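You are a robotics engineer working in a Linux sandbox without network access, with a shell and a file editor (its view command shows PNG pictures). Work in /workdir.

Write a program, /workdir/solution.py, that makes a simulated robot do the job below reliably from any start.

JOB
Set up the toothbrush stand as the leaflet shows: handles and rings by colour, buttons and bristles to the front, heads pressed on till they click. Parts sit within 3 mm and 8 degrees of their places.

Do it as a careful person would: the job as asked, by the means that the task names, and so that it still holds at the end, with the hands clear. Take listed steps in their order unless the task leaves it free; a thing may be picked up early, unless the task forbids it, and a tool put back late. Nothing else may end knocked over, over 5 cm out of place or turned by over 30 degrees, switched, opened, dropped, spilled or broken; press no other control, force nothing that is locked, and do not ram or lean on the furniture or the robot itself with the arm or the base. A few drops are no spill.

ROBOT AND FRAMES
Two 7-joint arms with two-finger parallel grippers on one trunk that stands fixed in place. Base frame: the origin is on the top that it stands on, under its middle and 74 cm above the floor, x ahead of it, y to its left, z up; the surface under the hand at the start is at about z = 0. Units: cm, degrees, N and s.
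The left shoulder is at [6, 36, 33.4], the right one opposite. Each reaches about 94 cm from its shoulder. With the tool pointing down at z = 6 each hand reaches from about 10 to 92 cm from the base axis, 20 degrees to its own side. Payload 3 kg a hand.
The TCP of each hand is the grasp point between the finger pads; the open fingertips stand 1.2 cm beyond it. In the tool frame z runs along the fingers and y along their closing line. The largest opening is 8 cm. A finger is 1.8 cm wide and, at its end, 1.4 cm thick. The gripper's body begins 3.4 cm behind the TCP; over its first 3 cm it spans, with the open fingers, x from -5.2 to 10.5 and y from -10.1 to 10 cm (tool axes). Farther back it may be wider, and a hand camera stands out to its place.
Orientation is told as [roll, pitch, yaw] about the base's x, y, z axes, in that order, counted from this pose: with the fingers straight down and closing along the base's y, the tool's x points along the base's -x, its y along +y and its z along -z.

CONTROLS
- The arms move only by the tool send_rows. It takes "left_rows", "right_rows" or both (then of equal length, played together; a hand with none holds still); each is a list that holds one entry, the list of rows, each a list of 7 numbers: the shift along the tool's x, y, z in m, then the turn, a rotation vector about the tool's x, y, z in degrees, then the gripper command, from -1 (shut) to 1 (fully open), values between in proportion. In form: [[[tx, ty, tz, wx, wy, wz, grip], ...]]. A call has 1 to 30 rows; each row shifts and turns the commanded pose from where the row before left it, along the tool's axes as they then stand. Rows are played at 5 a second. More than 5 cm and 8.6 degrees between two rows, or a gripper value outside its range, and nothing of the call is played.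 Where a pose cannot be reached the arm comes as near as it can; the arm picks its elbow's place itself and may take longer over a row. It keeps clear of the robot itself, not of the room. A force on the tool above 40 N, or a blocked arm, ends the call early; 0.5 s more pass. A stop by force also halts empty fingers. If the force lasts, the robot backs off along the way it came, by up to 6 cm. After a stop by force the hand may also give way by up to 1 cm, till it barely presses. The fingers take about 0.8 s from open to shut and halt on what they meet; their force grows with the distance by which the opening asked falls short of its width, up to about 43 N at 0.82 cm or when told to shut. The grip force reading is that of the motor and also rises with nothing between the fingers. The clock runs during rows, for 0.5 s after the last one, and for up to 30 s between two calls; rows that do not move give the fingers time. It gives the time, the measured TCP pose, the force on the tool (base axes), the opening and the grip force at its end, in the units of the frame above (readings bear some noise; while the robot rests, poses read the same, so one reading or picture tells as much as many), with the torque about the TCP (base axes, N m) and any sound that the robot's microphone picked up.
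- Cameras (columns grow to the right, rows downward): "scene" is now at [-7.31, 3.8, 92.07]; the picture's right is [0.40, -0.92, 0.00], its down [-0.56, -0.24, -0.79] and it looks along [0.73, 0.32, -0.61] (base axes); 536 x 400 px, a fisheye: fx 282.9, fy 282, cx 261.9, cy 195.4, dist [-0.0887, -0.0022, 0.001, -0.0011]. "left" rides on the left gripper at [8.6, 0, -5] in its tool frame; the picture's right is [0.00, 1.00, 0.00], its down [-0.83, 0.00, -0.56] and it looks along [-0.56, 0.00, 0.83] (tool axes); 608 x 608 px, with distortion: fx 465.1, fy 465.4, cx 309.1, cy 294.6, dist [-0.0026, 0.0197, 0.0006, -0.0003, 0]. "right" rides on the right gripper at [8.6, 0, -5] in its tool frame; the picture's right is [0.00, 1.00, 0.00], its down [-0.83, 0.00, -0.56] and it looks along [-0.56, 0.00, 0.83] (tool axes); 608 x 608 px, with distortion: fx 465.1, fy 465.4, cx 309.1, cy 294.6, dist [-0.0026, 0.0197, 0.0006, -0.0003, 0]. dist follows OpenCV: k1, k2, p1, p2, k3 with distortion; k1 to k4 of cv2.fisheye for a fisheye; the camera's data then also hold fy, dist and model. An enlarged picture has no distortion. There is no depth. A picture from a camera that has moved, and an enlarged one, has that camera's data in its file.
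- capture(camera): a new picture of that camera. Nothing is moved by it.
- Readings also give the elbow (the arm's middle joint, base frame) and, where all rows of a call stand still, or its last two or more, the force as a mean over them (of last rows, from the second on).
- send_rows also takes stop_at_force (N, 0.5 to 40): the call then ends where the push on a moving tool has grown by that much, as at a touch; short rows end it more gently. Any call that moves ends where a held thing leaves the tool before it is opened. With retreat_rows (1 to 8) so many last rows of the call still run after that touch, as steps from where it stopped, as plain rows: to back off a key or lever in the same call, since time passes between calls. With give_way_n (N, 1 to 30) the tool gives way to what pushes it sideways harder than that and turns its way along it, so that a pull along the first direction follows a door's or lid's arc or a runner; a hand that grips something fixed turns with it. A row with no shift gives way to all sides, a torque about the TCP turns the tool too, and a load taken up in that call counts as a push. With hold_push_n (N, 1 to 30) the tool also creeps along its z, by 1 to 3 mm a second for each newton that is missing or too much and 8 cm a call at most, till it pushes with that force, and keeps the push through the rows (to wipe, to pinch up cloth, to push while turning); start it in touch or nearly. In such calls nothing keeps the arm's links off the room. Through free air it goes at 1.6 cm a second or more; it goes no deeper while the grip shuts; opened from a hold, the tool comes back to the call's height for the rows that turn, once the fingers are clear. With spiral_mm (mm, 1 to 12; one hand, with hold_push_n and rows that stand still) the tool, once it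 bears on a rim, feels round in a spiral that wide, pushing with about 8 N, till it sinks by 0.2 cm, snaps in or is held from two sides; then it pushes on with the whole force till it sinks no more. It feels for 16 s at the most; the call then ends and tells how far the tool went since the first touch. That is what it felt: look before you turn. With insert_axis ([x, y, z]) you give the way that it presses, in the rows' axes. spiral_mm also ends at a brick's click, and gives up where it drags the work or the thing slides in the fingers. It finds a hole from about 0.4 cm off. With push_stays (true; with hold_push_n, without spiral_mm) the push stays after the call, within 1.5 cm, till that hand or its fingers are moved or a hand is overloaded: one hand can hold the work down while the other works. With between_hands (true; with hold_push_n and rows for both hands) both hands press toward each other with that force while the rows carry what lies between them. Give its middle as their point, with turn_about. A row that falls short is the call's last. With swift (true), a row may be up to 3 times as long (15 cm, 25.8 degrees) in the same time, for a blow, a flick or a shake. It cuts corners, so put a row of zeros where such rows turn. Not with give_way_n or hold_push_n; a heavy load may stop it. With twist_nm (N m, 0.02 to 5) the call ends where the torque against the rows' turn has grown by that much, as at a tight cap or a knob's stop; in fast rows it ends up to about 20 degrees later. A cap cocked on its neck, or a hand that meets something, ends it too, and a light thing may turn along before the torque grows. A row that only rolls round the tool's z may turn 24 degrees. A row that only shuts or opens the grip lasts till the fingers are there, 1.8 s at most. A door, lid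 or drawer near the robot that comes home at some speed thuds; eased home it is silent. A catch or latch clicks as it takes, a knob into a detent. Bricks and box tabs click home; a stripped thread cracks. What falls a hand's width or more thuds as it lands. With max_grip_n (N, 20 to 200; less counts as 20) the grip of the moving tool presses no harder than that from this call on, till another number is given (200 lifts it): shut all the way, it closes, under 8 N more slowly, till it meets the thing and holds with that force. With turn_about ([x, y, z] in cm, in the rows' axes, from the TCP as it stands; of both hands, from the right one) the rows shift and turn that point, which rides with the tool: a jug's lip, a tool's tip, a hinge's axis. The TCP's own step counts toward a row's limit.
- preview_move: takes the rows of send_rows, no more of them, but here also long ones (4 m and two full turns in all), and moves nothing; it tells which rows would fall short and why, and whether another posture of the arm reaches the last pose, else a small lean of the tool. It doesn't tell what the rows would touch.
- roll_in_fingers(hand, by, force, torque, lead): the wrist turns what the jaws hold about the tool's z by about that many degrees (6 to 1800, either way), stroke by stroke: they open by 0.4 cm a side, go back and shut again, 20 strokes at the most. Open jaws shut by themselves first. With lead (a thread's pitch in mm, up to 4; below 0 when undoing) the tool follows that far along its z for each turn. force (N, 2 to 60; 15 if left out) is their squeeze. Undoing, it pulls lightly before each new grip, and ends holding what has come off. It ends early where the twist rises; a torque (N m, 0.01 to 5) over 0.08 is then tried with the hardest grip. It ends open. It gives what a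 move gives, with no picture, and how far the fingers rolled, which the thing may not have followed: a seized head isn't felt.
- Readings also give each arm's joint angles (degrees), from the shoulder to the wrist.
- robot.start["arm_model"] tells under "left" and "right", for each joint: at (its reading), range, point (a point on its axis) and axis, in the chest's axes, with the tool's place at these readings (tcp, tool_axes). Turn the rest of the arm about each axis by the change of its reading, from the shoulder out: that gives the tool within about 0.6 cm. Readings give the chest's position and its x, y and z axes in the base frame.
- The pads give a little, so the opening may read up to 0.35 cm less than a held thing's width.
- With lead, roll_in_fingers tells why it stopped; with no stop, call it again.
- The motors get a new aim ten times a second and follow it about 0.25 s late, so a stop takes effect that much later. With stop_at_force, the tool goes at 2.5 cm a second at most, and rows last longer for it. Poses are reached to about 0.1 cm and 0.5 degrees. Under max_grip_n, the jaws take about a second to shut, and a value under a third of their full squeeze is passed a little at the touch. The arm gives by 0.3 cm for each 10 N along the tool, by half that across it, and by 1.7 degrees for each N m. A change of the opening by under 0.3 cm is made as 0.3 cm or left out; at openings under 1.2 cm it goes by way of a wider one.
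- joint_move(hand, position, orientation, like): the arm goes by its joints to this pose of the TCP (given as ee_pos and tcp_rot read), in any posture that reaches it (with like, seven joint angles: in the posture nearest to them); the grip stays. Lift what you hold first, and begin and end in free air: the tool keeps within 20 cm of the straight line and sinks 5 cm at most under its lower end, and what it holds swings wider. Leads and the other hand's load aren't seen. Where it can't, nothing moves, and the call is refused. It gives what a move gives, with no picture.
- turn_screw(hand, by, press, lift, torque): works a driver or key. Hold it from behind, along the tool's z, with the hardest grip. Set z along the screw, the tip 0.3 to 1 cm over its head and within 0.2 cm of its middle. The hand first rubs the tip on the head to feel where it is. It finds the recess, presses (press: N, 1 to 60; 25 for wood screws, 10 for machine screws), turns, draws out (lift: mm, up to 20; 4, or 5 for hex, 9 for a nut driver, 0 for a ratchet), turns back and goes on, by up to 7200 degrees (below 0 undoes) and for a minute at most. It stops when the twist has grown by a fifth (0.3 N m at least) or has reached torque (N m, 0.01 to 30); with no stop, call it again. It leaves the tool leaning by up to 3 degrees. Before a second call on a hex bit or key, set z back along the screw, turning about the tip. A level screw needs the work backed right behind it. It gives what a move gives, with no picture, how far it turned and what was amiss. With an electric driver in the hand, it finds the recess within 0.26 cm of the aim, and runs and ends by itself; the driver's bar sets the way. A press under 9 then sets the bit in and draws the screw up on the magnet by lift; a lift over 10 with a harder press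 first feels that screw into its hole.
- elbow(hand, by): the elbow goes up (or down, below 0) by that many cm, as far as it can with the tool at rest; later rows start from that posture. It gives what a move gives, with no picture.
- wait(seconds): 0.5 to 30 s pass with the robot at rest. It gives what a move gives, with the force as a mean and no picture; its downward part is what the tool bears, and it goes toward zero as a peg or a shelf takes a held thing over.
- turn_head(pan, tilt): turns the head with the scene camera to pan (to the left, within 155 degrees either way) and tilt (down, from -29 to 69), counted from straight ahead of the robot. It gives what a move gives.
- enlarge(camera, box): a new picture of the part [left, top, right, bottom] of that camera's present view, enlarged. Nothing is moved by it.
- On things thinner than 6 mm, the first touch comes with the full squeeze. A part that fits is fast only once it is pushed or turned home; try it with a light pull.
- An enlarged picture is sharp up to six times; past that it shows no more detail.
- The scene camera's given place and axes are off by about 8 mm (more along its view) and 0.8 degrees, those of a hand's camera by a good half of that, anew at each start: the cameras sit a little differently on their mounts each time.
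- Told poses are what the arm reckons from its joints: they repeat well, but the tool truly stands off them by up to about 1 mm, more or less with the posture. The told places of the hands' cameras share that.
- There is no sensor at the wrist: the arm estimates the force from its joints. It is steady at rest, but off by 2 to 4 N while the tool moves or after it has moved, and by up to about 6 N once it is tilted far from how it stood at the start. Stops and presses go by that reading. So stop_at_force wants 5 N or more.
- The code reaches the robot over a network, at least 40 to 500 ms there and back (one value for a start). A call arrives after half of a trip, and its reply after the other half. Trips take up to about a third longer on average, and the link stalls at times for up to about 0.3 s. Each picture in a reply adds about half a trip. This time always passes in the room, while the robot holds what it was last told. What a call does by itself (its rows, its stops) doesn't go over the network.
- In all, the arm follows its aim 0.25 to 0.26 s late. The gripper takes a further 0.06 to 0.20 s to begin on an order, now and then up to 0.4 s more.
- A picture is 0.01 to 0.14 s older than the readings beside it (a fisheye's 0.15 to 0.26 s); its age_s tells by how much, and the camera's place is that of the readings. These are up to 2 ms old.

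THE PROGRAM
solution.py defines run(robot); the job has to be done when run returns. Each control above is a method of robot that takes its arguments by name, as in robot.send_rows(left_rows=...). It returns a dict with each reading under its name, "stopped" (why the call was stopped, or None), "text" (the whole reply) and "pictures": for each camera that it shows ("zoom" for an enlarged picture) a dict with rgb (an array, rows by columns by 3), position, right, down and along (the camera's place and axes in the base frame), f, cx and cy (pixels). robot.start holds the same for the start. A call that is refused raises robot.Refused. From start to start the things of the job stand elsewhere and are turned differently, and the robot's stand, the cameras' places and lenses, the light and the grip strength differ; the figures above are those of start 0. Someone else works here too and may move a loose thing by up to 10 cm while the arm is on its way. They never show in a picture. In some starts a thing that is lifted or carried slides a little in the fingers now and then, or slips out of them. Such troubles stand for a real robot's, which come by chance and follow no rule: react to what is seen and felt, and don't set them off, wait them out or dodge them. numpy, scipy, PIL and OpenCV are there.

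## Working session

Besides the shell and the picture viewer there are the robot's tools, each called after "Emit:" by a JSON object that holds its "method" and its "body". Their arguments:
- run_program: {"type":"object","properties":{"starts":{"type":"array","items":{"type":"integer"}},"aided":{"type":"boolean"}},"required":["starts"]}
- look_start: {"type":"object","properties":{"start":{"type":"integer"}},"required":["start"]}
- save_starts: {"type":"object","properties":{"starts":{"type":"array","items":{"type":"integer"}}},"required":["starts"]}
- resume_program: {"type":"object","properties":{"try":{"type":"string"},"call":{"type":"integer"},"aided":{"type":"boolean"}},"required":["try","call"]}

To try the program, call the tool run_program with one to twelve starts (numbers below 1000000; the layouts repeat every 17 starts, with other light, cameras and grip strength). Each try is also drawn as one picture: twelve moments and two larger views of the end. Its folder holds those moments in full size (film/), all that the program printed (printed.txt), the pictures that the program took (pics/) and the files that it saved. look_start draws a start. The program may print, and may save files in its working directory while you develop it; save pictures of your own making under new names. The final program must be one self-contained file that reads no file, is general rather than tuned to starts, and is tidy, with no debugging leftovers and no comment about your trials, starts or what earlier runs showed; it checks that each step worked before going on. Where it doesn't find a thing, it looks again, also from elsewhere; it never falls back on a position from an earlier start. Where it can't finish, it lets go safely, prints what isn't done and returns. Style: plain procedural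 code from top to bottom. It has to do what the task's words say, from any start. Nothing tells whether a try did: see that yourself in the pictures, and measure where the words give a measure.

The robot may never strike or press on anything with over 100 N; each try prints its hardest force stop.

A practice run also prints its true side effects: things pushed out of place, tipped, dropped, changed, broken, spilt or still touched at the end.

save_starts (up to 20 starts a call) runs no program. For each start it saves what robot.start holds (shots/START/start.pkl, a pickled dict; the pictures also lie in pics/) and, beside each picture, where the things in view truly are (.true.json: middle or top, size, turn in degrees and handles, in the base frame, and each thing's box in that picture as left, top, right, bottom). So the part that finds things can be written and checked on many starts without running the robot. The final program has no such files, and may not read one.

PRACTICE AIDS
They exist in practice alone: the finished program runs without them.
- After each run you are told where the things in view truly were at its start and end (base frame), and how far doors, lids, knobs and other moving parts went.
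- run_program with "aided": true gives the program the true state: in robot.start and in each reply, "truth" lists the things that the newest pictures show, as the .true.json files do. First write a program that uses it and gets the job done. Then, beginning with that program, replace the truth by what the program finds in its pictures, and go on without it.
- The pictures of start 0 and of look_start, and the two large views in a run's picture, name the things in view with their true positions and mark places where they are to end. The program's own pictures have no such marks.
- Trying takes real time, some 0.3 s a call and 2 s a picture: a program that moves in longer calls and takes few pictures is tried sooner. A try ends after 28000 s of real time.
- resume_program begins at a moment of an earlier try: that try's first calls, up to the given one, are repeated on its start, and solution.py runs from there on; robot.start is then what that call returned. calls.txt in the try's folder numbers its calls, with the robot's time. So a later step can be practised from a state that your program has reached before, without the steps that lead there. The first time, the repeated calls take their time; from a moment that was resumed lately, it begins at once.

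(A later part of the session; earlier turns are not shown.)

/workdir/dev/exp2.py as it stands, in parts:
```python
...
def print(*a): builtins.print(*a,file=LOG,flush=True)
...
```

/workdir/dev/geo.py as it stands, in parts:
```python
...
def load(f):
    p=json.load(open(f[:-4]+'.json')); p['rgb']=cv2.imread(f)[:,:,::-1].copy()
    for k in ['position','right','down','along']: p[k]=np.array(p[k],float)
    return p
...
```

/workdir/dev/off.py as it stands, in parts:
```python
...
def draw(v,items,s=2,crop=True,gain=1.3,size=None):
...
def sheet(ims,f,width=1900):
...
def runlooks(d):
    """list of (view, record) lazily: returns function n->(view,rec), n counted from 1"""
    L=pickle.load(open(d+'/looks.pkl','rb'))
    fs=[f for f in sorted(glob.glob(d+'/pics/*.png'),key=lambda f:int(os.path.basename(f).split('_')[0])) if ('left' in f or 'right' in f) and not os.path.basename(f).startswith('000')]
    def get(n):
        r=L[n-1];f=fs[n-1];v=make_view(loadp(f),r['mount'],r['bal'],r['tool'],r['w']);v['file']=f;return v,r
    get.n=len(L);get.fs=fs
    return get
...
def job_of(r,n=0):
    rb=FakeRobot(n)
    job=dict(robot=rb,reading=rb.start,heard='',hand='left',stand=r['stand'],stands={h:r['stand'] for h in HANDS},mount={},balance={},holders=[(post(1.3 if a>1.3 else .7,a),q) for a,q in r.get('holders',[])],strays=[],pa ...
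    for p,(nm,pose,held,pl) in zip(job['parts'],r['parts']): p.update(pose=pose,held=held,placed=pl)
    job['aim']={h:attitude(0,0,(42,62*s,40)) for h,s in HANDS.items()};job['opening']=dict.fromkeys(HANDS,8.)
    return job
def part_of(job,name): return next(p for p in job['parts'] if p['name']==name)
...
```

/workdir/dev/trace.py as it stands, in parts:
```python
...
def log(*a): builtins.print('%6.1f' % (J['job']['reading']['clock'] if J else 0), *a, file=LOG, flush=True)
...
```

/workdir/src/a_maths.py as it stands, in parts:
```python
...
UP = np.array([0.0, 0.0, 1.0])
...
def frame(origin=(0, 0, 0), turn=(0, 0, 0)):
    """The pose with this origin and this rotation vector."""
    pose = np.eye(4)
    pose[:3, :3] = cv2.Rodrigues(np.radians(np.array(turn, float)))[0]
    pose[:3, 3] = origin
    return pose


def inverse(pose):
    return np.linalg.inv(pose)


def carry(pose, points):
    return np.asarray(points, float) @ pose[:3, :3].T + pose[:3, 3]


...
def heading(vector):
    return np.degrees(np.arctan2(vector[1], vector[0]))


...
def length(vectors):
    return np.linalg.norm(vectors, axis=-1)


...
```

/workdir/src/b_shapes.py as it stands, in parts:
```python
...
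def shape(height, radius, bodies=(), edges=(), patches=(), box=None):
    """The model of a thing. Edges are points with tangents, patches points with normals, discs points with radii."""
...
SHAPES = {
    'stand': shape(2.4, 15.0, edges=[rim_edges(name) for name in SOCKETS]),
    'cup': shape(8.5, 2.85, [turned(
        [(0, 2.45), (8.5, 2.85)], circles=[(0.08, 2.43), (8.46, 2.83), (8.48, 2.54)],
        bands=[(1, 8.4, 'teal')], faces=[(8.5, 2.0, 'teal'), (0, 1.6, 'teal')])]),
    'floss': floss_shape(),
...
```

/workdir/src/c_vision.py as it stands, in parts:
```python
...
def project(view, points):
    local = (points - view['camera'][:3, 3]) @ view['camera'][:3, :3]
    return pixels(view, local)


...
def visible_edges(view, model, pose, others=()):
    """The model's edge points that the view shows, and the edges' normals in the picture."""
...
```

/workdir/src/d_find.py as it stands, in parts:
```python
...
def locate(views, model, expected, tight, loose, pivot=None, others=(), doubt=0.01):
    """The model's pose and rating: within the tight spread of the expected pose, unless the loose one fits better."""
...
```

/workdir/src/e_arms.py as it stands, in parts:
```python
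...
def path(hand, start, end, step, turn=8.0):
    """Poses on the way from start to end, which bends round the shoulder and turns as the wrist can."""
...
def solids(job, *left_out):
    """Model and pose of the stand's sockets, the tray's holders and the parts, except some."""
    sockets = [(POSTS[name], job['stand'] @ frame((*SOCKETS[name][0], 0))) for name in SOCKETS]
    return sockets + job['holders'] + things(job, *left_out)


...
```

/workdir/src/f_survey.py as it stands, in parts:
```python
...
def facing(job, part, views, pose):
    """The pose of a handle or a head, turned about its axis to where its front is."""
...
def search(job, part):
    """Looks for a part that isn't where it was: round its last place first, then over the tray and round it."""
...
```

```bash
cd /workdir && grep -n "== green handle" -A16 runs/020_start252/log.txt | grep -v -E "recheck|fallen" | sed -n 1,60p | cut -c1-210
```

```text
217: 946.8 == green handle 
218- 960.0   plan ('left', 'side', -56, 'tilt', 82, 'at', [0.1, -0.15, 8.0], ('spot', '[50.81, 3.48, 2.26] y167.3 l90.0')) 5.8s
219- 964.9     mv l [40.6, 27.98, 10.08] err [4.98, 8.7, 0.57] F [-0.8, -0.5, 0.7] w 4.83 [-3, 3, 1, 158, -19, 17, -103] [] stopped in row 13 (left hand): the force on the tool passed its limit at 56 N (the rea
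220- 966.5   pick False w 4.83
221: 966.5 == green handle AGAIN
222- 966.5   plan ('left', 'side', -56, 'tilt', 82, 'at', [0.07, -0.11, 5.0], ('spot', '[43.81, -13.1, 2.26] y-45.5 l90.0')) 8.5s
223- 980.2   look#80 [46.41, 33.34, 1.17] y132.8 l89.2 0.74 | T [2.7, 2.7, 0.1] y-47.0 l90 <<<
224- 984.1     mv l [42.77, 29.91, 1.37] err [-0.03, 0.04, 3.91] F [-1.1, 0.5, -0.9] w 4.83 [2, 12, 0, 158, -47, 7, -88] ['stop_at_force'] stopped in row 3 (left hand): the force on the tool changed by as much 
225- 986.0   LOSE green handle 0.74
226- 986.0   pick False w 4.83
227: 986.0 == green handle AGAIN
229-1002.2   check#83 False [0.0, 0.0, 0.0] yaw -0.0 lean 0.0 0.00 | T [-4.4, -4.1, -0.1] y45.0 l0 <<<
232-1002.2   SEARCH green handle [38.28, 25.76, 1.44] y-46.8 l90.4 46s
233:1002.2 == green handle AGAIN
234-1002.2   plan ('left', 'side', -79, 'tilt', 45, 'at', [0.05, -0.27, 11.85], ('spot', '[53.16, 24.16, 0.91] y125.3 l0.0')) 3.0s
235-1038.2   look#84 [38.28, 25.79, 1.32] y-47.0 l90.0 0.81 | T [-0.1, -0.0, 0.1] y-47.0 l90
236-1041.4     mv l [46.95, 33.87, 1.6] err [0.11, -0.0, 2.55] F [-1.3, -2.6, -0.4] w 4.7 [-28, 32, 21, 127, 16, 62, 23] ['stop_at_force'] stopped in row 5 (left hand): the force on the tool changed by as much 
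237-1043.3   LOSE green handle 0.81
238-1043.3   pick False w 4.7
239:1043.3 == green handle AGAIN
241-1065.7   check#87 False [0.0, 0.0, 0.0] yaw -0.0 lean 0.0 0.00 | T [-4.4, -4.1, -0.1] y45.0 l0 <<<
244-1065.7   SEARCH green handle [38.26, 25.77, 1.52] y-46.9 l90.6 46s
245:1065.7 == green handle AGAIN
246-1065.7   plan ('left', 'side', -87, 'tilt', 45, 'at', [0.01, -0.22, 11.4], ('spot', '[53.16, 24.16, 0.91] y132.7 l0.0')) 3.6s
247-1102.6   look#88 [38.26, 25.8, 1.39] y-47.1 l90.4 0.81 | T [-0.0, -0.0, 0.1] y-47.0 l90
248-1105.9     mv l [46.6, 33.56, 1.54] err [-0.02, 0.02, 2.59] F [-2.3, -3.9, -4.0] w 4.7 [-42, 36, 34, 128, 7, 60, 30] ['stop_at_force'] stopped in row 5 (left hand): the force on the tool changed by as much 
249-1107.7   LOSE green handle 0.81
250-1107.7   pick False w 4.7
251:1107.7 == green handle AGAIN
253-1131.1   check#91 False [0.0, 0.0, 0.0] yaw -0.0 lean 0.0 0.00 | T [-4.4, -4.1, -0.1] y45.0 l0 <<<
256-1131.1   SEARCH green handle [38.24, 25.76, 1.52] y-46.9 l90.3 48s
257:1131.1 == green handle AGAIN
258-1131.1   plan ('left', 'side', -87, 'tilt', 67, 'at', [0.01, -0.15, 11.85], ('spot', '[53.16, 24.16, 0.91] y132.6 l0.0')) 4.0s
259-1167.0   look#92 [38.38, 25.82, 1.1] y-46.8 l89.4 0.81 | T [-0.1, -0.1, 0.2] y-47.0 l90
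260-1171.9     mv l [47.0, 33.94, 1.38] err [-0.0, -0.01, 1.31] F [-1.5, -3.8, -0.9] w 4.7 [-127, -37, 130, 136, 59, 54, -2] ['stop_at_force'] stopped in row 8 (left hand): the force on the tool changed by as m
261-1173.8   LOSE green handle 0.81
262-1173.8   pick False w 4.7
263:1173.8 == green handle AGAIN
264-1183.9   STRAIGHTEN left [-117.0, -26.0, 118.0, 140.0, 47.0, 57.0, 6.0] -> [-2.0, -27.0, 5.0, 136.0, 2.0, 71.0, -47.0]
266-1198.8   check#95 False [0.0, 0.0, 0.0] yaw -0.0 lean 0.0 0.00 | T [-4.4, -4.1, -0.1] y45.0 l0 <<<
269-1198.8   SEARCH green handle [38.27, 25.75, 1.46] y-46.8 l90.1 47s
270:1198.8 == green handle AGAIN
271-1198.8   plan ('left', 'side', -87, 'tilt', 68, 'at', [0.01, -0.18, 11.4], ('spot', '[53.16, 24.16, 0.91] y133.1 l0.0')) 3.5s
272-1234.3   look#96 [38.41, 25.82, 1.1] y-46.7 l89.4 0.80 | T [-0.2, -0.1, 0.2] y-47.0 l90
273-1238.1     mv l [46.7, 33.64, 1.39] err [-0.06, -0.09, 1.19] F [-0.9, -1.4, -0.2] w 4.7 [-30, 26, 26, 142, 5, 33, 35] ['stop_at_force'] stopped in row 8 (left hand): the force on the tool changed by as much
274-1240.0   LOSE green handle 0.80
275-1240.0   pick False w 4.7
276:1240.0 == green handle AGAIN
278-1262.1   check#99 False [0.0, 0.0, 0.0] yaw -0.0 lean 0.0 0.00 | T [-4.4, -4.1, -0.1] y45.0 l0 <<<
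281-1262.1   SEARCH green handle [38.28, 25.75, 1.43] y-46.8 l90.2 46s
282:1262.1 == green handle AGAIN
283-1262.1   plan ('left', 'side', 94, 'tilt', 60, 'at', [0.02, -0.25, 11.4], ('spot', '[53.16, 24.16, 0.91] y-47.7 l0.0')) 2.9s
284-1301.7   look#100 [38.25, 25.74, 1.47] y-46.8 l90.3 0.74 | T [-0.0, 0.0, -0.0] y-47.0 l90
285-1305.7     mv l [46.56, 33.55, 1.66] err [-0.03, -0.08, 0.76] F [-1.0, -1.6, 0.4] w 4.7 [-25, 28, 21, 136, 13, 43, -152] ['stop_at_force'] stopped in row 9 (left hand): the force on the tool changed by as m
286-1307.7   LOSE green handle 0.74
287-1307.7   pick False w 4.7
288:1307.7 == green handle AGAIN
290-1325.5   check#103 False [0.0, 0.0, 0.0] yaw -0.0 lean 0.0 0.00 | T [-4.4, -4.1, -0.1] y45.0 l0 <<<
293-1325.5   SEARCH green handle [38.24, 25.77, 1.51] y-46.9 l90.4 45s
294:1325.5 == green handle AGAIN
```

```bash
cd /workdir && cat > /tmp/t3.py <<'EOF'
exec(open('/workdir/dev/off.py').read())
g=runlooks('/workdir/runs/020_start239');I=[]
for n,P in ((53,frame((41.51,-18.43,.76),UP*-1.5)),(56,frame((48.65,-2.91,2.2),UP*-11.1)),(57,frame((48.66,-2.88,2.18),UP*-11.2)),(60,frame((48.6,-2.96,2.18),UP*-.9))):
    v,r=g(n);I.append(draw(v,[(SHAPES['green handle'],P)],size=620));I.append(draw(v,[(dict(SHAPES['green handle']),P)],size=620)*0+cv2.resize(np.clip((v['tone']-25)*1.3,0,255).astype(np.uint8)[tuple(slice(int(a),int(b)) for a,b in zip(np.clip(project(v,visible_edges(v,SHAPES['green handle'],P)[0]).min(0)-15,0,590)[::-1],np.clip(project(v,visible_edges(v,SHAPES['green handle'],P)[0]).max(0)+15,18,607)[::-1]))][::-1,::-1],I[-1].shape[1::-1],interpolation=cv2.INTER_CUBIC))
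sheet(I,'/workdir/view/f.png',1800)
EOF
python /tmp/t3.py
```

```text
(no output)
```

View /workdir/view/f.png

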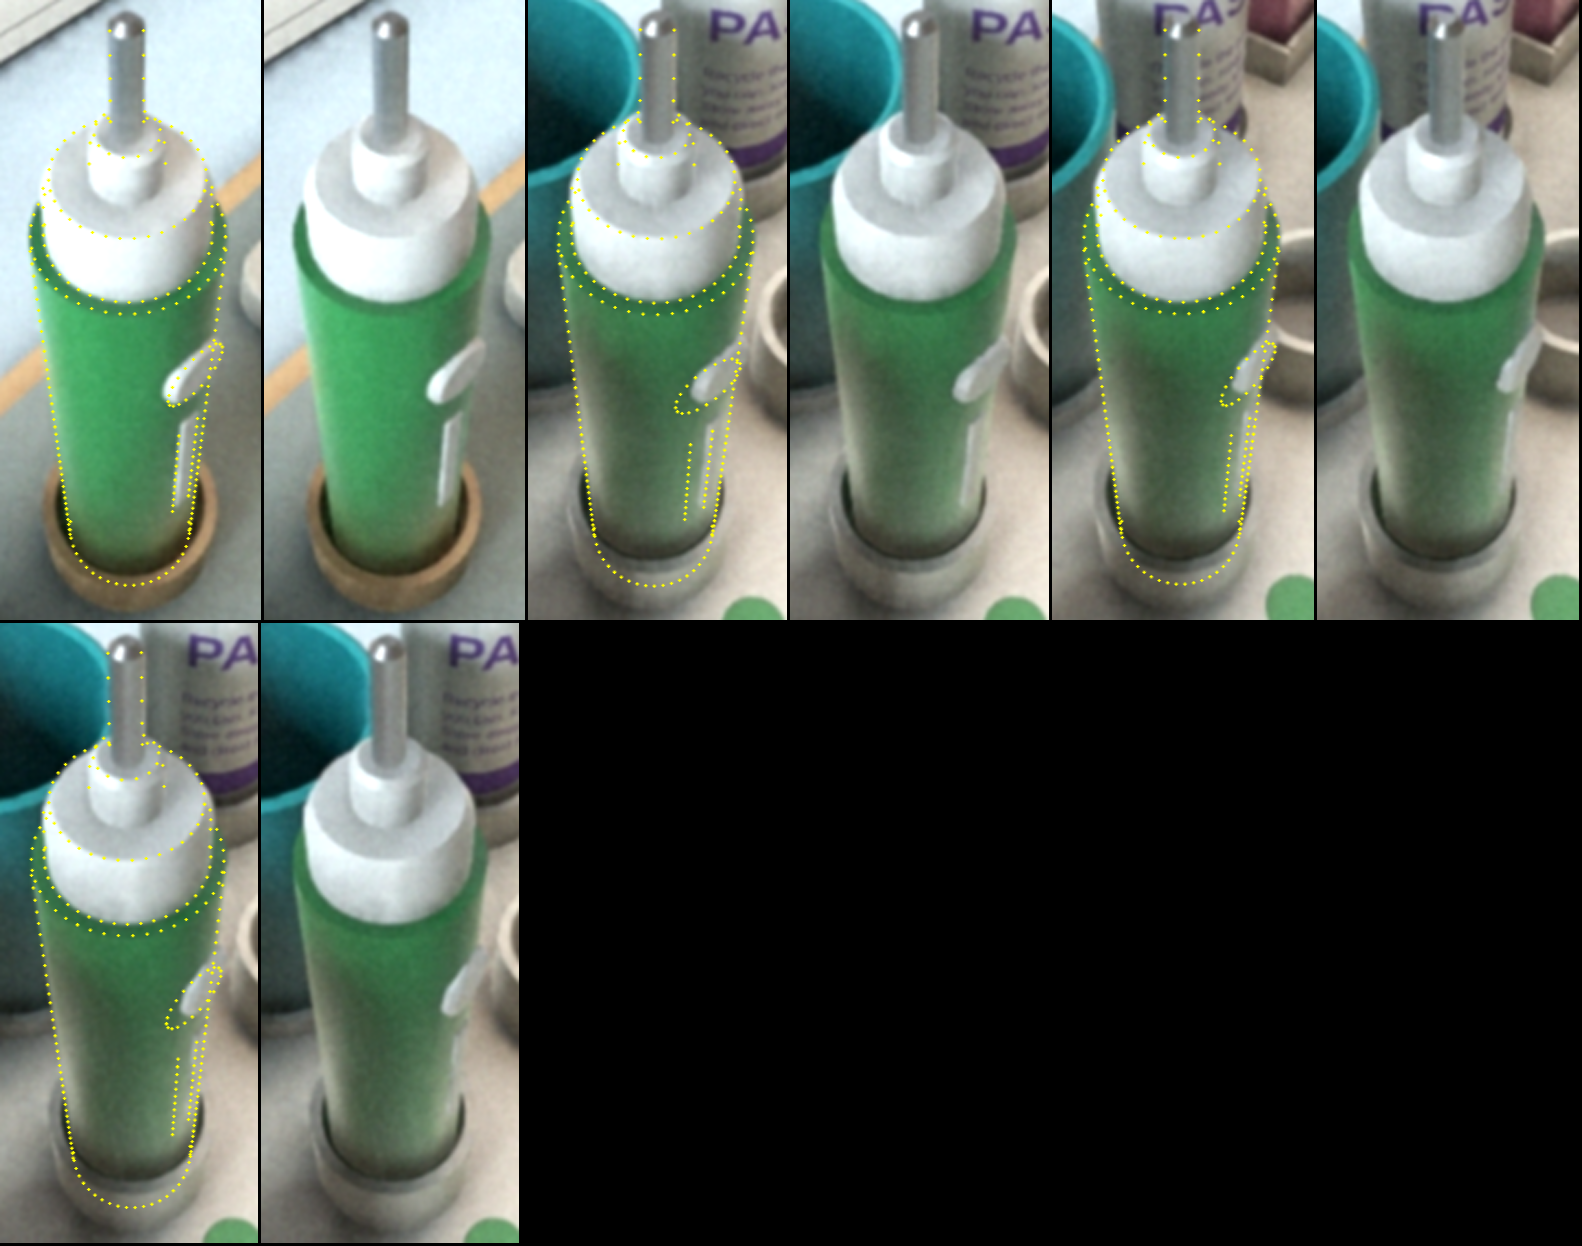

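```bash
cd /workdir && cat > dev/mkhandles.py <<'EOF'
exec(open('/workdir/dev/off.py').read())
import re
D=[]
for d in sorted(glob.glob('/workdir/runs/0[12][0-9]_*')):
    if not os.path.exists(d+'/looks.pkl'): continue
    L=pickle.load(open(d+'/looks.pkl','rb'));cur=None
    for l in open(d+'/log.txt'):
        m=re.search(r' == (.*?) (AGAIN)?$',l)
        if m: cur=m.group(1)
        m=re.search(r'(look|check)#(\d+).*\| T \[(.*)\] y(\S+) l(\S+)',l)
        if m and cur and 'handle' in cur and '<<<' not in l and float(m.group(5))<3:
            n=int(m.group(2));r=L[n-1];T=r['truth']['things'] if isinstance(r['truth'],dict) else r['truth']
            if r['tool'][2,3]>21 or n>=len(L): continue
            t=min((t for t in T if 'handle' in t['name']),key=lambda t:length(np.array(t['centre'])[:2]-r['tool'][:2,3]))
            D.append((d,n,cur,frame(np.array(t['centre'])-7.5*UP,UP*(t['yaw']-90))))
pickle.dump(D,open('/workdir/dev/handles.pkl','wb'));print(len(D))
EOF
python dev/mkhandles.py; cat > dev/thandle.py <<'EOF'
exec(open('/workdir/dev/off.py').read())
import multiprocessing as mp
cv2.setNumThreads(1)
if len(sys.argv)>1: exec(open(sys.argv[1]).read())
def one(a):
    d,n,name,T=a;v,r=runlooks(d)(n);job=job_of(r);p=part_of(job,name);p['pose']=None
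    P=locate([v],p['model'],T,(.12,.12,.06,.4,.4,.01),(.3,.3,.5,3,3,.01),others=solids(job,p))[0]
    E=[heading((inverse(T)@facing(job,p,[v],P@frame(turn=UP*k)))[:3,0]) for k in (-14,-6,0,6,14)]
    return heading(carry(inverse(T),v['camera'][:3,3])),E,d[-12:],n,name
if __name__=='__main__':
    with mp.Pool(2) as P: R=P.map(one,pickle.load(open('/workdir/dev/handles.pkl','rb')))
    for lo,hi in ((0,20),(20,38),(38,50),(50,70),(70,181)):
        E=np.array([np.sign(a)*np.array(e) for a,e,*_ in R if lo<=abs(a)<hi])
        if len(E): print(lo,hi,len(E),'median %.1f sd %.1f  >4: %d of %d  max %.1f'%(np.median(E),1.48*np.median(abs(E-np.median(E))),(abs(E)>4).sum(),E.size,abs(E).max()))
    for a,e,d,n,name in R:
        if abs(np.array(e)).max()>4.5 and abs(a)<52: print(d,n,name,round(a),np.round(e,1))
EOF
time python dev/thandle.py
```

```text
161
0 20 27 median 0.2 sd 0.4  >4: 0 of 135  max 0.9
20 38 114 median 0.8 sd 0.4  >4: 0 of 570  max 1.6
38 50 11 median 1.5 sd 0.6  >4: 2 of 55  max 13.2
50 70 5 median 13.8 sd 2.1  >4: 15 of 25  max 16.9
70 181 4 median 5.5 sd 14.1  >4: 17 of 20  max 17.0
020_start239 56 green handle -48 [-13.2  -3.4  -3.4  -3.4 -13.1]
real	0m25.173s
user	0m45.627s
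sys	0m1.761s
```

```bash
cd /workdir && wc -l src/*.py && cat build.sh && cat src/a_maths.py src/b_shapes.py
```

```text
   84 src/a_maths.py
  216 src/b_shapes.py
  262 src/c_vision.py
  146 src/d_find.py
  335 src/e_arms.py
  311 src/f_survey.py
  440 src/g_job.py
 1794 total
#!/bin/bash
# build.sh [dev files...]  -> solution.py
cd /workdir; cat src/*.py "$@" > solution.py; python -m py_compile solution.py && wc -l solution.py
"""Sets up the toothbrush stand in the order of its leaflet.

Lengths are in cm and angles in degrees. A pose is a 4 x 4 matrix. The frame of
a part has its origin in the middle of its foot, z along its axis and x to its
front. The frame of the stand lies on its plate, with x to the side of the dots.
"""
from itertools import islice, takewhile

import cv2
import numpy as np
from scipy.optimize import least_squares
from scipy.spatial.transform import Rotation

UP = np.array([0.0, 0.0, 1.0])


# ------------------------------------------------------------------ poses

def frame(origin=(0, 0, 0), turn=(0, 0, 0)):
    """The pose with this origin and this rotation vector."""
    pose = np.eye(4)
    pose[:3, :3] = cv2.Rodrigues(np.radians(np.array(turn, float)))[0]
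    pose[:3, 3] = origin
    return pose


def inverse(pose):
    return np.linalg.inv(pose)


def carry(pose, points):
    return np.asarray(points, float) @ pose[:3, :3].T + pose[:3, 3]


def moved(pose, by):
    return frame(by) @ pose


def rotation_of(pose):
    return Rotation.from_matrix(pose[:3, :3]).as_rotvec(degrees=True)


def is_near(pose, other, shift, turn):
    offset = inverse(other) @ pose
    return length(offset[:3, 3]) < shift and length(rotation_of(offset)) < turn


def heading(vector):
    return np.degrees(np.arctan2(vector[1], vector[0]))


def direction(angle):
    return np.array([np.cos(np.radians(angle)), np.sin(np.radians(angle)), 0.0])


def wrap(angle, period=360.0):
    return (angle + period / 2) % period - period / 2


def lean_of(pose):
    return np.degrees(np.arccos(np.clip(pose[2, 2], -1, 1)))


def is_fallen(pose):
    return lean_of(pose) > 35


def length(vectors):
    return np.linalg.norm(vectors, axis=-1)


def unit(vectors):
    return vectors / np.maximum(length(vectors)[..., None], 1e-9)


def grid(*axes):
    return np.stack(np.meshgrid(*axes, indexing='ij'), -1).reshape(-1, len(axes)).astype(float)


def span(half, step):
    count = int(round(half / step))
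    return np.arange(-count, count + 1) * step


# ------------------------------------------------------------------ the kit

def circle(z, radius, centre=(0, 0)):
    """Points and tangents round a level circle."""
    angles = np.linspace(0, 2 * np.pi, int(np.clip(36 * radius, 14, 44)), endpoint=False)
    cos, sin = np.cos(angles), np.sin(angles)
    return np.c_[centre[0] + radius * cos, centre[1] + radius * sin, z + 0 * cos, -sin, cos, 0 * cos]


def line(start, end):
    """Points and tangents along a straight edge."""
    start, end = np.array(start, float), np.array(end, float)
    count = max(2, int(length(end - start) / 0.3))
    points = start + (np.arange(count)[:, None] + 0.5) / count * (end - start)
    return np.c_[points, np.tile(unit(end - start), (count, 1))]


def rectangle(z, half, centre=(0, 0)):
    corners = [(centre[0] + a * half[0], centre[1] + b * half[1], z)
               for a, b in ((1, 1), (-1, 1), (-1, -1), (1, -1))]
    return np.vstack([line(corners[i - 1], corners[i]) for i in range(4)])


def placed(pose, rows):
    """Rows of a point and a direction, carried by the pose."""
    return np.c_[carry(pose, rows[:, :3]), rows[:, 3:] @ pose[:3, :3].T]


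def turned(outline, circles=(), bands=(), faces=(), solid=None, pose=None):
    """A turned body: its outline of (z, radius), its round edges, its coloured bands and end faces."""
    outline = np.array(outline, float)
    sides = np.vstack([line((z0, r0, 0), (z1, r1, 0))
                       for (z0, r0), (z1, r1) in zip(outline, outline[1:]) if z1 - z0 > 0.25])
    angles = np.linspace(0, 2 * np.pi, 12, endpoint=False)
    outward = np.c_[np.cos(angles), np.sin(angles), 0 * angles]
    patches = []
    for low, high, colour in bands:
        for z in line((0, 0, low), (0, 0, high))[::3, 2]:
            patches.append((colour, np.c_[outward * np.interp(z, *outline.T) + z * UP, outward]))
    for z, radius, colour in faces:
        patches.append((colour, np.c_[outward * radius + z * UP, np.tile(UP if z else -UP, (12, 1))]))
    return dict(pose=np.eye(4) if pose is None else pose, patches=patches, outline=outline,
                solid=outline if solid is None else np.array(solid, float),
                sides=np.c_[sides[:, :2], sides[:, 4] / sides[:, 3]],
                edges=np.vstack([np.zeros((0, 6))] + [circle(*c) for c in circles]))


def shape(height, radius, bodies=(), edges=(), patches=(), box=None):
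    """The model of a thing. Edges are points with tangents, patches points with normals, discs points with radii."""
    edges, patches, discs = [np.zeros((0, 6))] + list(edges), list(patches), [np.zeros((0, 4))]
    if box is not None:
        discs.append(grid([0], np.linspace(-1, 1, 4) * (box[1] - box[0]), np.linspace(0, height, 5), [box[0] + 0.1]))
    for body in bodies:
        heights, radii = body['outline'].T
        levels = np.union1d(heights, np.arange(heights[0], heights[-1], 1.5))
        discs.append(np.c_[carry(body['pose'], levels[:, None] * UP), np.interp(levels, heights, radii)])
        edges.append(placed(body['pose'], body['edges']))
        patches += [(colour, placed(body['pose'], rows)) for colour, rows in body['patches']]
    return dict(height=height, radius=radius, bodies=list(bodies), box=box,
                edges=np.vstack(edges), discs=np.vstack(discs),
                patches=np.vstack([np.zeros((0, 6))] + [rows for _, rows in patches]),
                colours=np.array([colour for colour, rows in patches for _ in rows], str))


def resting(model, lean, upper=0.0):
    """The model's pose on the floor under its middle, leaning toward -x with its side at the heading upper on top."""
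    pose = frame(turn=(0, -lean, 0)) @ frame(-UP * model['height'] / 2, -UP * upper)
    if model['box'] is not None:
        lowest = carry(pose, (grid((-1, 1), (-1, 1), (-1, 1)) + UP) * model['box'])[:, 2]
    else:
        lowest = carry(pose, model['discs'][:, :3])[:, 2] - model['discs'][:, 3] * np.sin(np.radians(lean))
    return moved(pose, -UP * lowest.min())


def facing_front(z):
    return frame((0, 0, z), (0, 90, 0))


def handle_shape(colour):
    body = turned([(0, 1.35), (11.2, 1.35), (11.21, 1.15), (12.4, 1.07), (12.41, 0.49), (13.2, 0.44),
                   (13.21, 0.2), (15, 0.18)],
                  circles=[(0.07, 1.34), (11.2, 1.33), (11.2, 1.15), (12.4, 1.0), (13.2, 0.4)],
                  bands=[(1.7, 11, colour)])
    button = placed(facing_front(8.97), circle(1.42, 0.59))
    stripe = [line((1.38, y, 3.7), (1.38, y, 7.3)) for y in (-0.22, 0.22)]
    return shape(15, 1.35, [body], edges=[button] + stripe)


def head_shape():
    stem = turned([(0, 0.72), (1.9, 0.71), (3.4, 0.5), (4.8, 0.33), (5.7, 0.33)], circles=[(0.04, 0.71)])
    disc = turned([(-0.37, 0.63), (0.2, 0.63), (0.21, 0.5), (0.9, 0.5)], circles=[(-0.37, 0.62), (0.9, 0.48)],
                  pose=facing_front(6.28))
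    tufts = [placed(facing_front(6.28) @ frame(turn=UP * angle), line((0.47, 0, 0.25), (0.47, 0, 0.9)))
             for angle in np.arange(22.5, 360, 45)]
    return shape(6.9, 0.7, [stem, disc], edges=tufts)


def ring_shape(colour):
    return shape(0.8, 1.0, [turned([(0, 1.0), (0.8, 1.0)], circles=[(0, 1.0), (0.8, 1.0), (0.8, 0.58)],
                                   bands=[(0.25, 0.85, colour)], faces=[(0.8, 0.8, colour), (0, 0.8, colour)])])


def cover_shape(bands):
    return shape(10.0, 1.45, [turned([(0, 1.45), (9.5, 1.44), (10, 1.33)], [(0, 1.45), (9.52, 1.43), (10, 1.33)], bands,
                                     solid=[(9.5, 1.42), (10, 1.33)])])


def floss_shape():
    sides = [np.c_[grid([0.8 * s], (-1.4, 0, 1.4), (0.7, 1.4, 3.9)), np.tile((s, 0, 0), (9, 1))] for s in (-1, 1)]
    sides += [np.c_[grid([0], [2.1 * s], (0.8, 2.3, 3.8)), np.tile((0, s, 0), (3, 1))] for s in (-1, 1)]
    sides += [np.c_[grid([0], (-1.4, -0.5, 0.5, 1.4), [2.3 + 2.3 * s]), np.tile((0, 0, s), (4, 1))] for s in (-1, 1)]
    return shape(4.6, 2.2, patches=[('pink', rows) for rows in sides], box=np.array([0.79, 2.1, 2.3]))


COLOURS = ('red', 'green', 'blue')

# Middle on the plate, height of the rim, inner and outer radius (for the floss: half sizes).
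SOCKETS = {
    'first cup': ((-3.6, -10.5), 0.8, 2.63, 2.90),
    'second cup': ((-3.6, -3.0), 0.8, 2.63, 2.90),
    'floss': ((-3.6, 10.8), 1.4, (0.97, 2.26), (1.19, 2.49)),
    'pump': ((-3.6, 4.2), 1.6, 1.96, 2.23),
    'pot': ((2.6, 11.5), 1.4, 1.71, 1.98),
    'timer': ((2.6, 6.4), 1.6, 1.21, 1.48),
    'red': ((2.6, -11.0), 2.4, 1.505, 1.77),
    'green': ((2.6, -5.0), 2.4, 1.505, 1.77),
    'blue': ((2.6, 1.0), 2.4, 1.505, 1.77),
}
PLATE_HALF = np.array([7.0, 14.5])
PLATE_HEIGHT = 1.4
TRAY_MIDDLE = np.array([5.5, 0.0])
TRAY_HALF = np.array([15.0, 39.0])
TRAY_HEIGHT = 0.9


def rim_edges(name):
    centre, z, *sizes = SOCKETS[name]
    return np.vstack([(rectangle if name == 'floss' else circle)(z, size, centre) for size in sizes])


def post(height, radius):
    """A solid that takes the room of a socket or a holder."""
    if np.ndim(radius):
        return shape(height, radius[1], box=np.array([*radius, height / 2]))
    return shape(height, radius, [turned([(0, radius), (height, radius)], circles=[(0, radius), (height, radius)])])


POSTS = {name: post(z, outer) for name, (_, z, _, outer) in SOCKETS.items()}

SHAPES = {
    'stand': shape(2.4, 15.0, edges=[rim_edges(name) for name in SOCKETS]),
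    'cup': shape(8.5, 2.85, [turned(
        [(0, 2.45), (8.5, 2.85)], circles=[(0.08, 2.43), (8.46, 2.83), (8.48, 2.54)],
        bands=[(1, 8.4, 'teal')], faces=[(8.5, 2.0, 'teal'), (0, 1.6, 'teal')])]),
    'floss': floss_shape(),
    'pump': shape(13.6, 1.8, [turned(
        [(0, 1.82), (11.05, 1.81), (12.8, 1.57), (13.6, 1.13)],
        circles=[(0.2, 1.79), (2.1, 1.81), (2.95, 1.81), (9.5, 1.81), (10.52, 1.81), (11.03, 1.79), (13.6, 1.1)],
        bands=[(2.2, 2.9, 'purple'), (9.7, 10.4, 'purple'), (11.2, 13.4, 'purple')], faces=[(13.6, 0.6, 'purple')])]),
    'pot': shape(6.4, 1.6, [turned(
        [(0, 1.56), (5.2, 1.56), (5.21, 1.6), (6.4, 1.6)],
        circles=[(0.12, 1.54), (1.61, 1.57), (1.94, 1.57), (4.6, 1.57), (4.96, 1.57), (5.2, 1.6), (6.34, 1.59)],
        bands=[(0.4, 1.4, 'yellow'), (2.0, 3.2, 'yellow')], faces=[(0, 1.0, 'yellow')])]),
    'timer': shape(8.6, 1.05, [
        turned([(0, 1.05), (1.9, 1.05)], circles=[(0.05, 1.03), (1.88, 1.03)],
               bands=[(1.0, 1.9, 'orange')], faces=[(0, 0.6, 'orange')]),
        turned([(1.9, 0.7), (3.2, 0.68), (4.3, 0.1), (5.4, 0.68), (6.7, 0.7)]),
        turned([(6.7, 1.01), (8.6, 1.03)], circles=[(6.7, 1.01), (8.56, 1.03)],
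               bands=[(6.9, 8.5, 'orange')], faces=[(8.6, 0.6, 'orange')])]),
    'head': head_shape(),
    'cover': cover_shape([]),
    'lying cover': cover_shape([(1, 10, 'clear')]),
    **{colour + ' handle': handle_shape(colour) for colour in COLOURS},
    **{colour + ' ring': ring_shape(colour) for colour in COLOURS},
}

FITTINGS = shape(2.4, 40.0, edges=[
    SHAPES['stand']['edges'], SHAPES['stand']['edges'] * (1, 1, 0, 1, 1, 1),
    rectangle(0, PLATE_HALF), rectangle(-PLATE_HEIGHT, PLATE_HALF),
    *(rectangle(-PLATE_HEIGHT, TRAY_HALF + beyond, TRAY_MIDDLE) for beyond in (-0.8, 0)),
    rectangle(-PLATE_HEIGHT - TRAY_HEIGHT, TRAY_HALF, TRAY_MIDDLE)])

BRISTLES = dict(SHAPES['head'], bodies=SHAPES['head']['bodies'][1:],
                edges=SHAPES['head']['edges'][SHAPES['head']['edges'][:, 2] > 5])

# Hue, its tolerance, and the least saturation, in a picture where the plate has PLATE_TINT.
HUES = {
    'red': (4, 12, 0.36), 'orange': (25, 9, 0.58), 'yellow': (48, 11, 0.52), 'green': (122, 28, 0.24),
    'teal': (174, 18, 0.27), 'blue': (218, 15, 0.24), 'purple': (272, 26, 0.25), 'pink': (347, 15, 0.22),
}
PLATE_TINT = np.array([1.066, 1.016, 0.918])

# Height and radius of the rings and pegs that hold parts on the tray.
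HOLDERS = {'handle': (1.3, 1.85), 'pump': (1.3, 2.3), 'timer': (1.0, 1.55),
           'ring': (0.7, 0.4), 'head': (1.2, 0.2), 'cover': (0.7, 1.15)}

# For each kind: heights at which it is gripped (the best first), others that do for moving it aside, its width,
# how far it slides into or onto its place, and the height of that place on the handle that carries it.
KINDS = {
    'cup': dict(grips=(7.0, 7.6), spare=(6.6, 4.3, 1.5), width=5.65, entry=0.8),
    'floss': dict(grips=(3.5, 3.8), spare=(3.1, 2.3, 1.1), width=4.2, entry=1.4),
    'pump': dict(grips=(10.9,), spare=(10.5, 7.0, 3.0), width=3.6, entry=1.6),
    'pot': dict(grips=(5.3, 5.9), spare=(4.9, 3.2, 1.2), width=3.2, entry=1.4),
    'timer': dict(grips=(7.6, 8.1), spare=(7.2, 1.0), width=2.1, entry=1.6),
    'handle': dict(grips=(11.85,), spare=(11.4, 8.0, 5.0, 2.0), width=2.7, entry=2.4),
    'ring': dict(grips=(1.35,), spare=(0.9, 0.4, -0.55), width=2.0, entry=2.6, seat=12.4),
    'head': dict(grips=(3.9,), spare=(3.5, 1.2), width=1.25, entry=1.8, seat=13.2),
    'cover': dict(grips=(8.4, 9.3), spare=(8.0, 5.0, 1.6), width=2.9, entry=8.9, seat=11.2),
}

# The leaflet's steps: the part's kind and the socket that it goes into or above.
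STEPS = ([('cup', 'first cup'), ('cup', 'second cup')]
         + [(kind, kind) for kind in ('floss', 'pump', 'pot', 'timer')]
         + [(kind, colour) for kind in ('handle', 'ring', 'head', 'cover') for colour in COLOURS])
```

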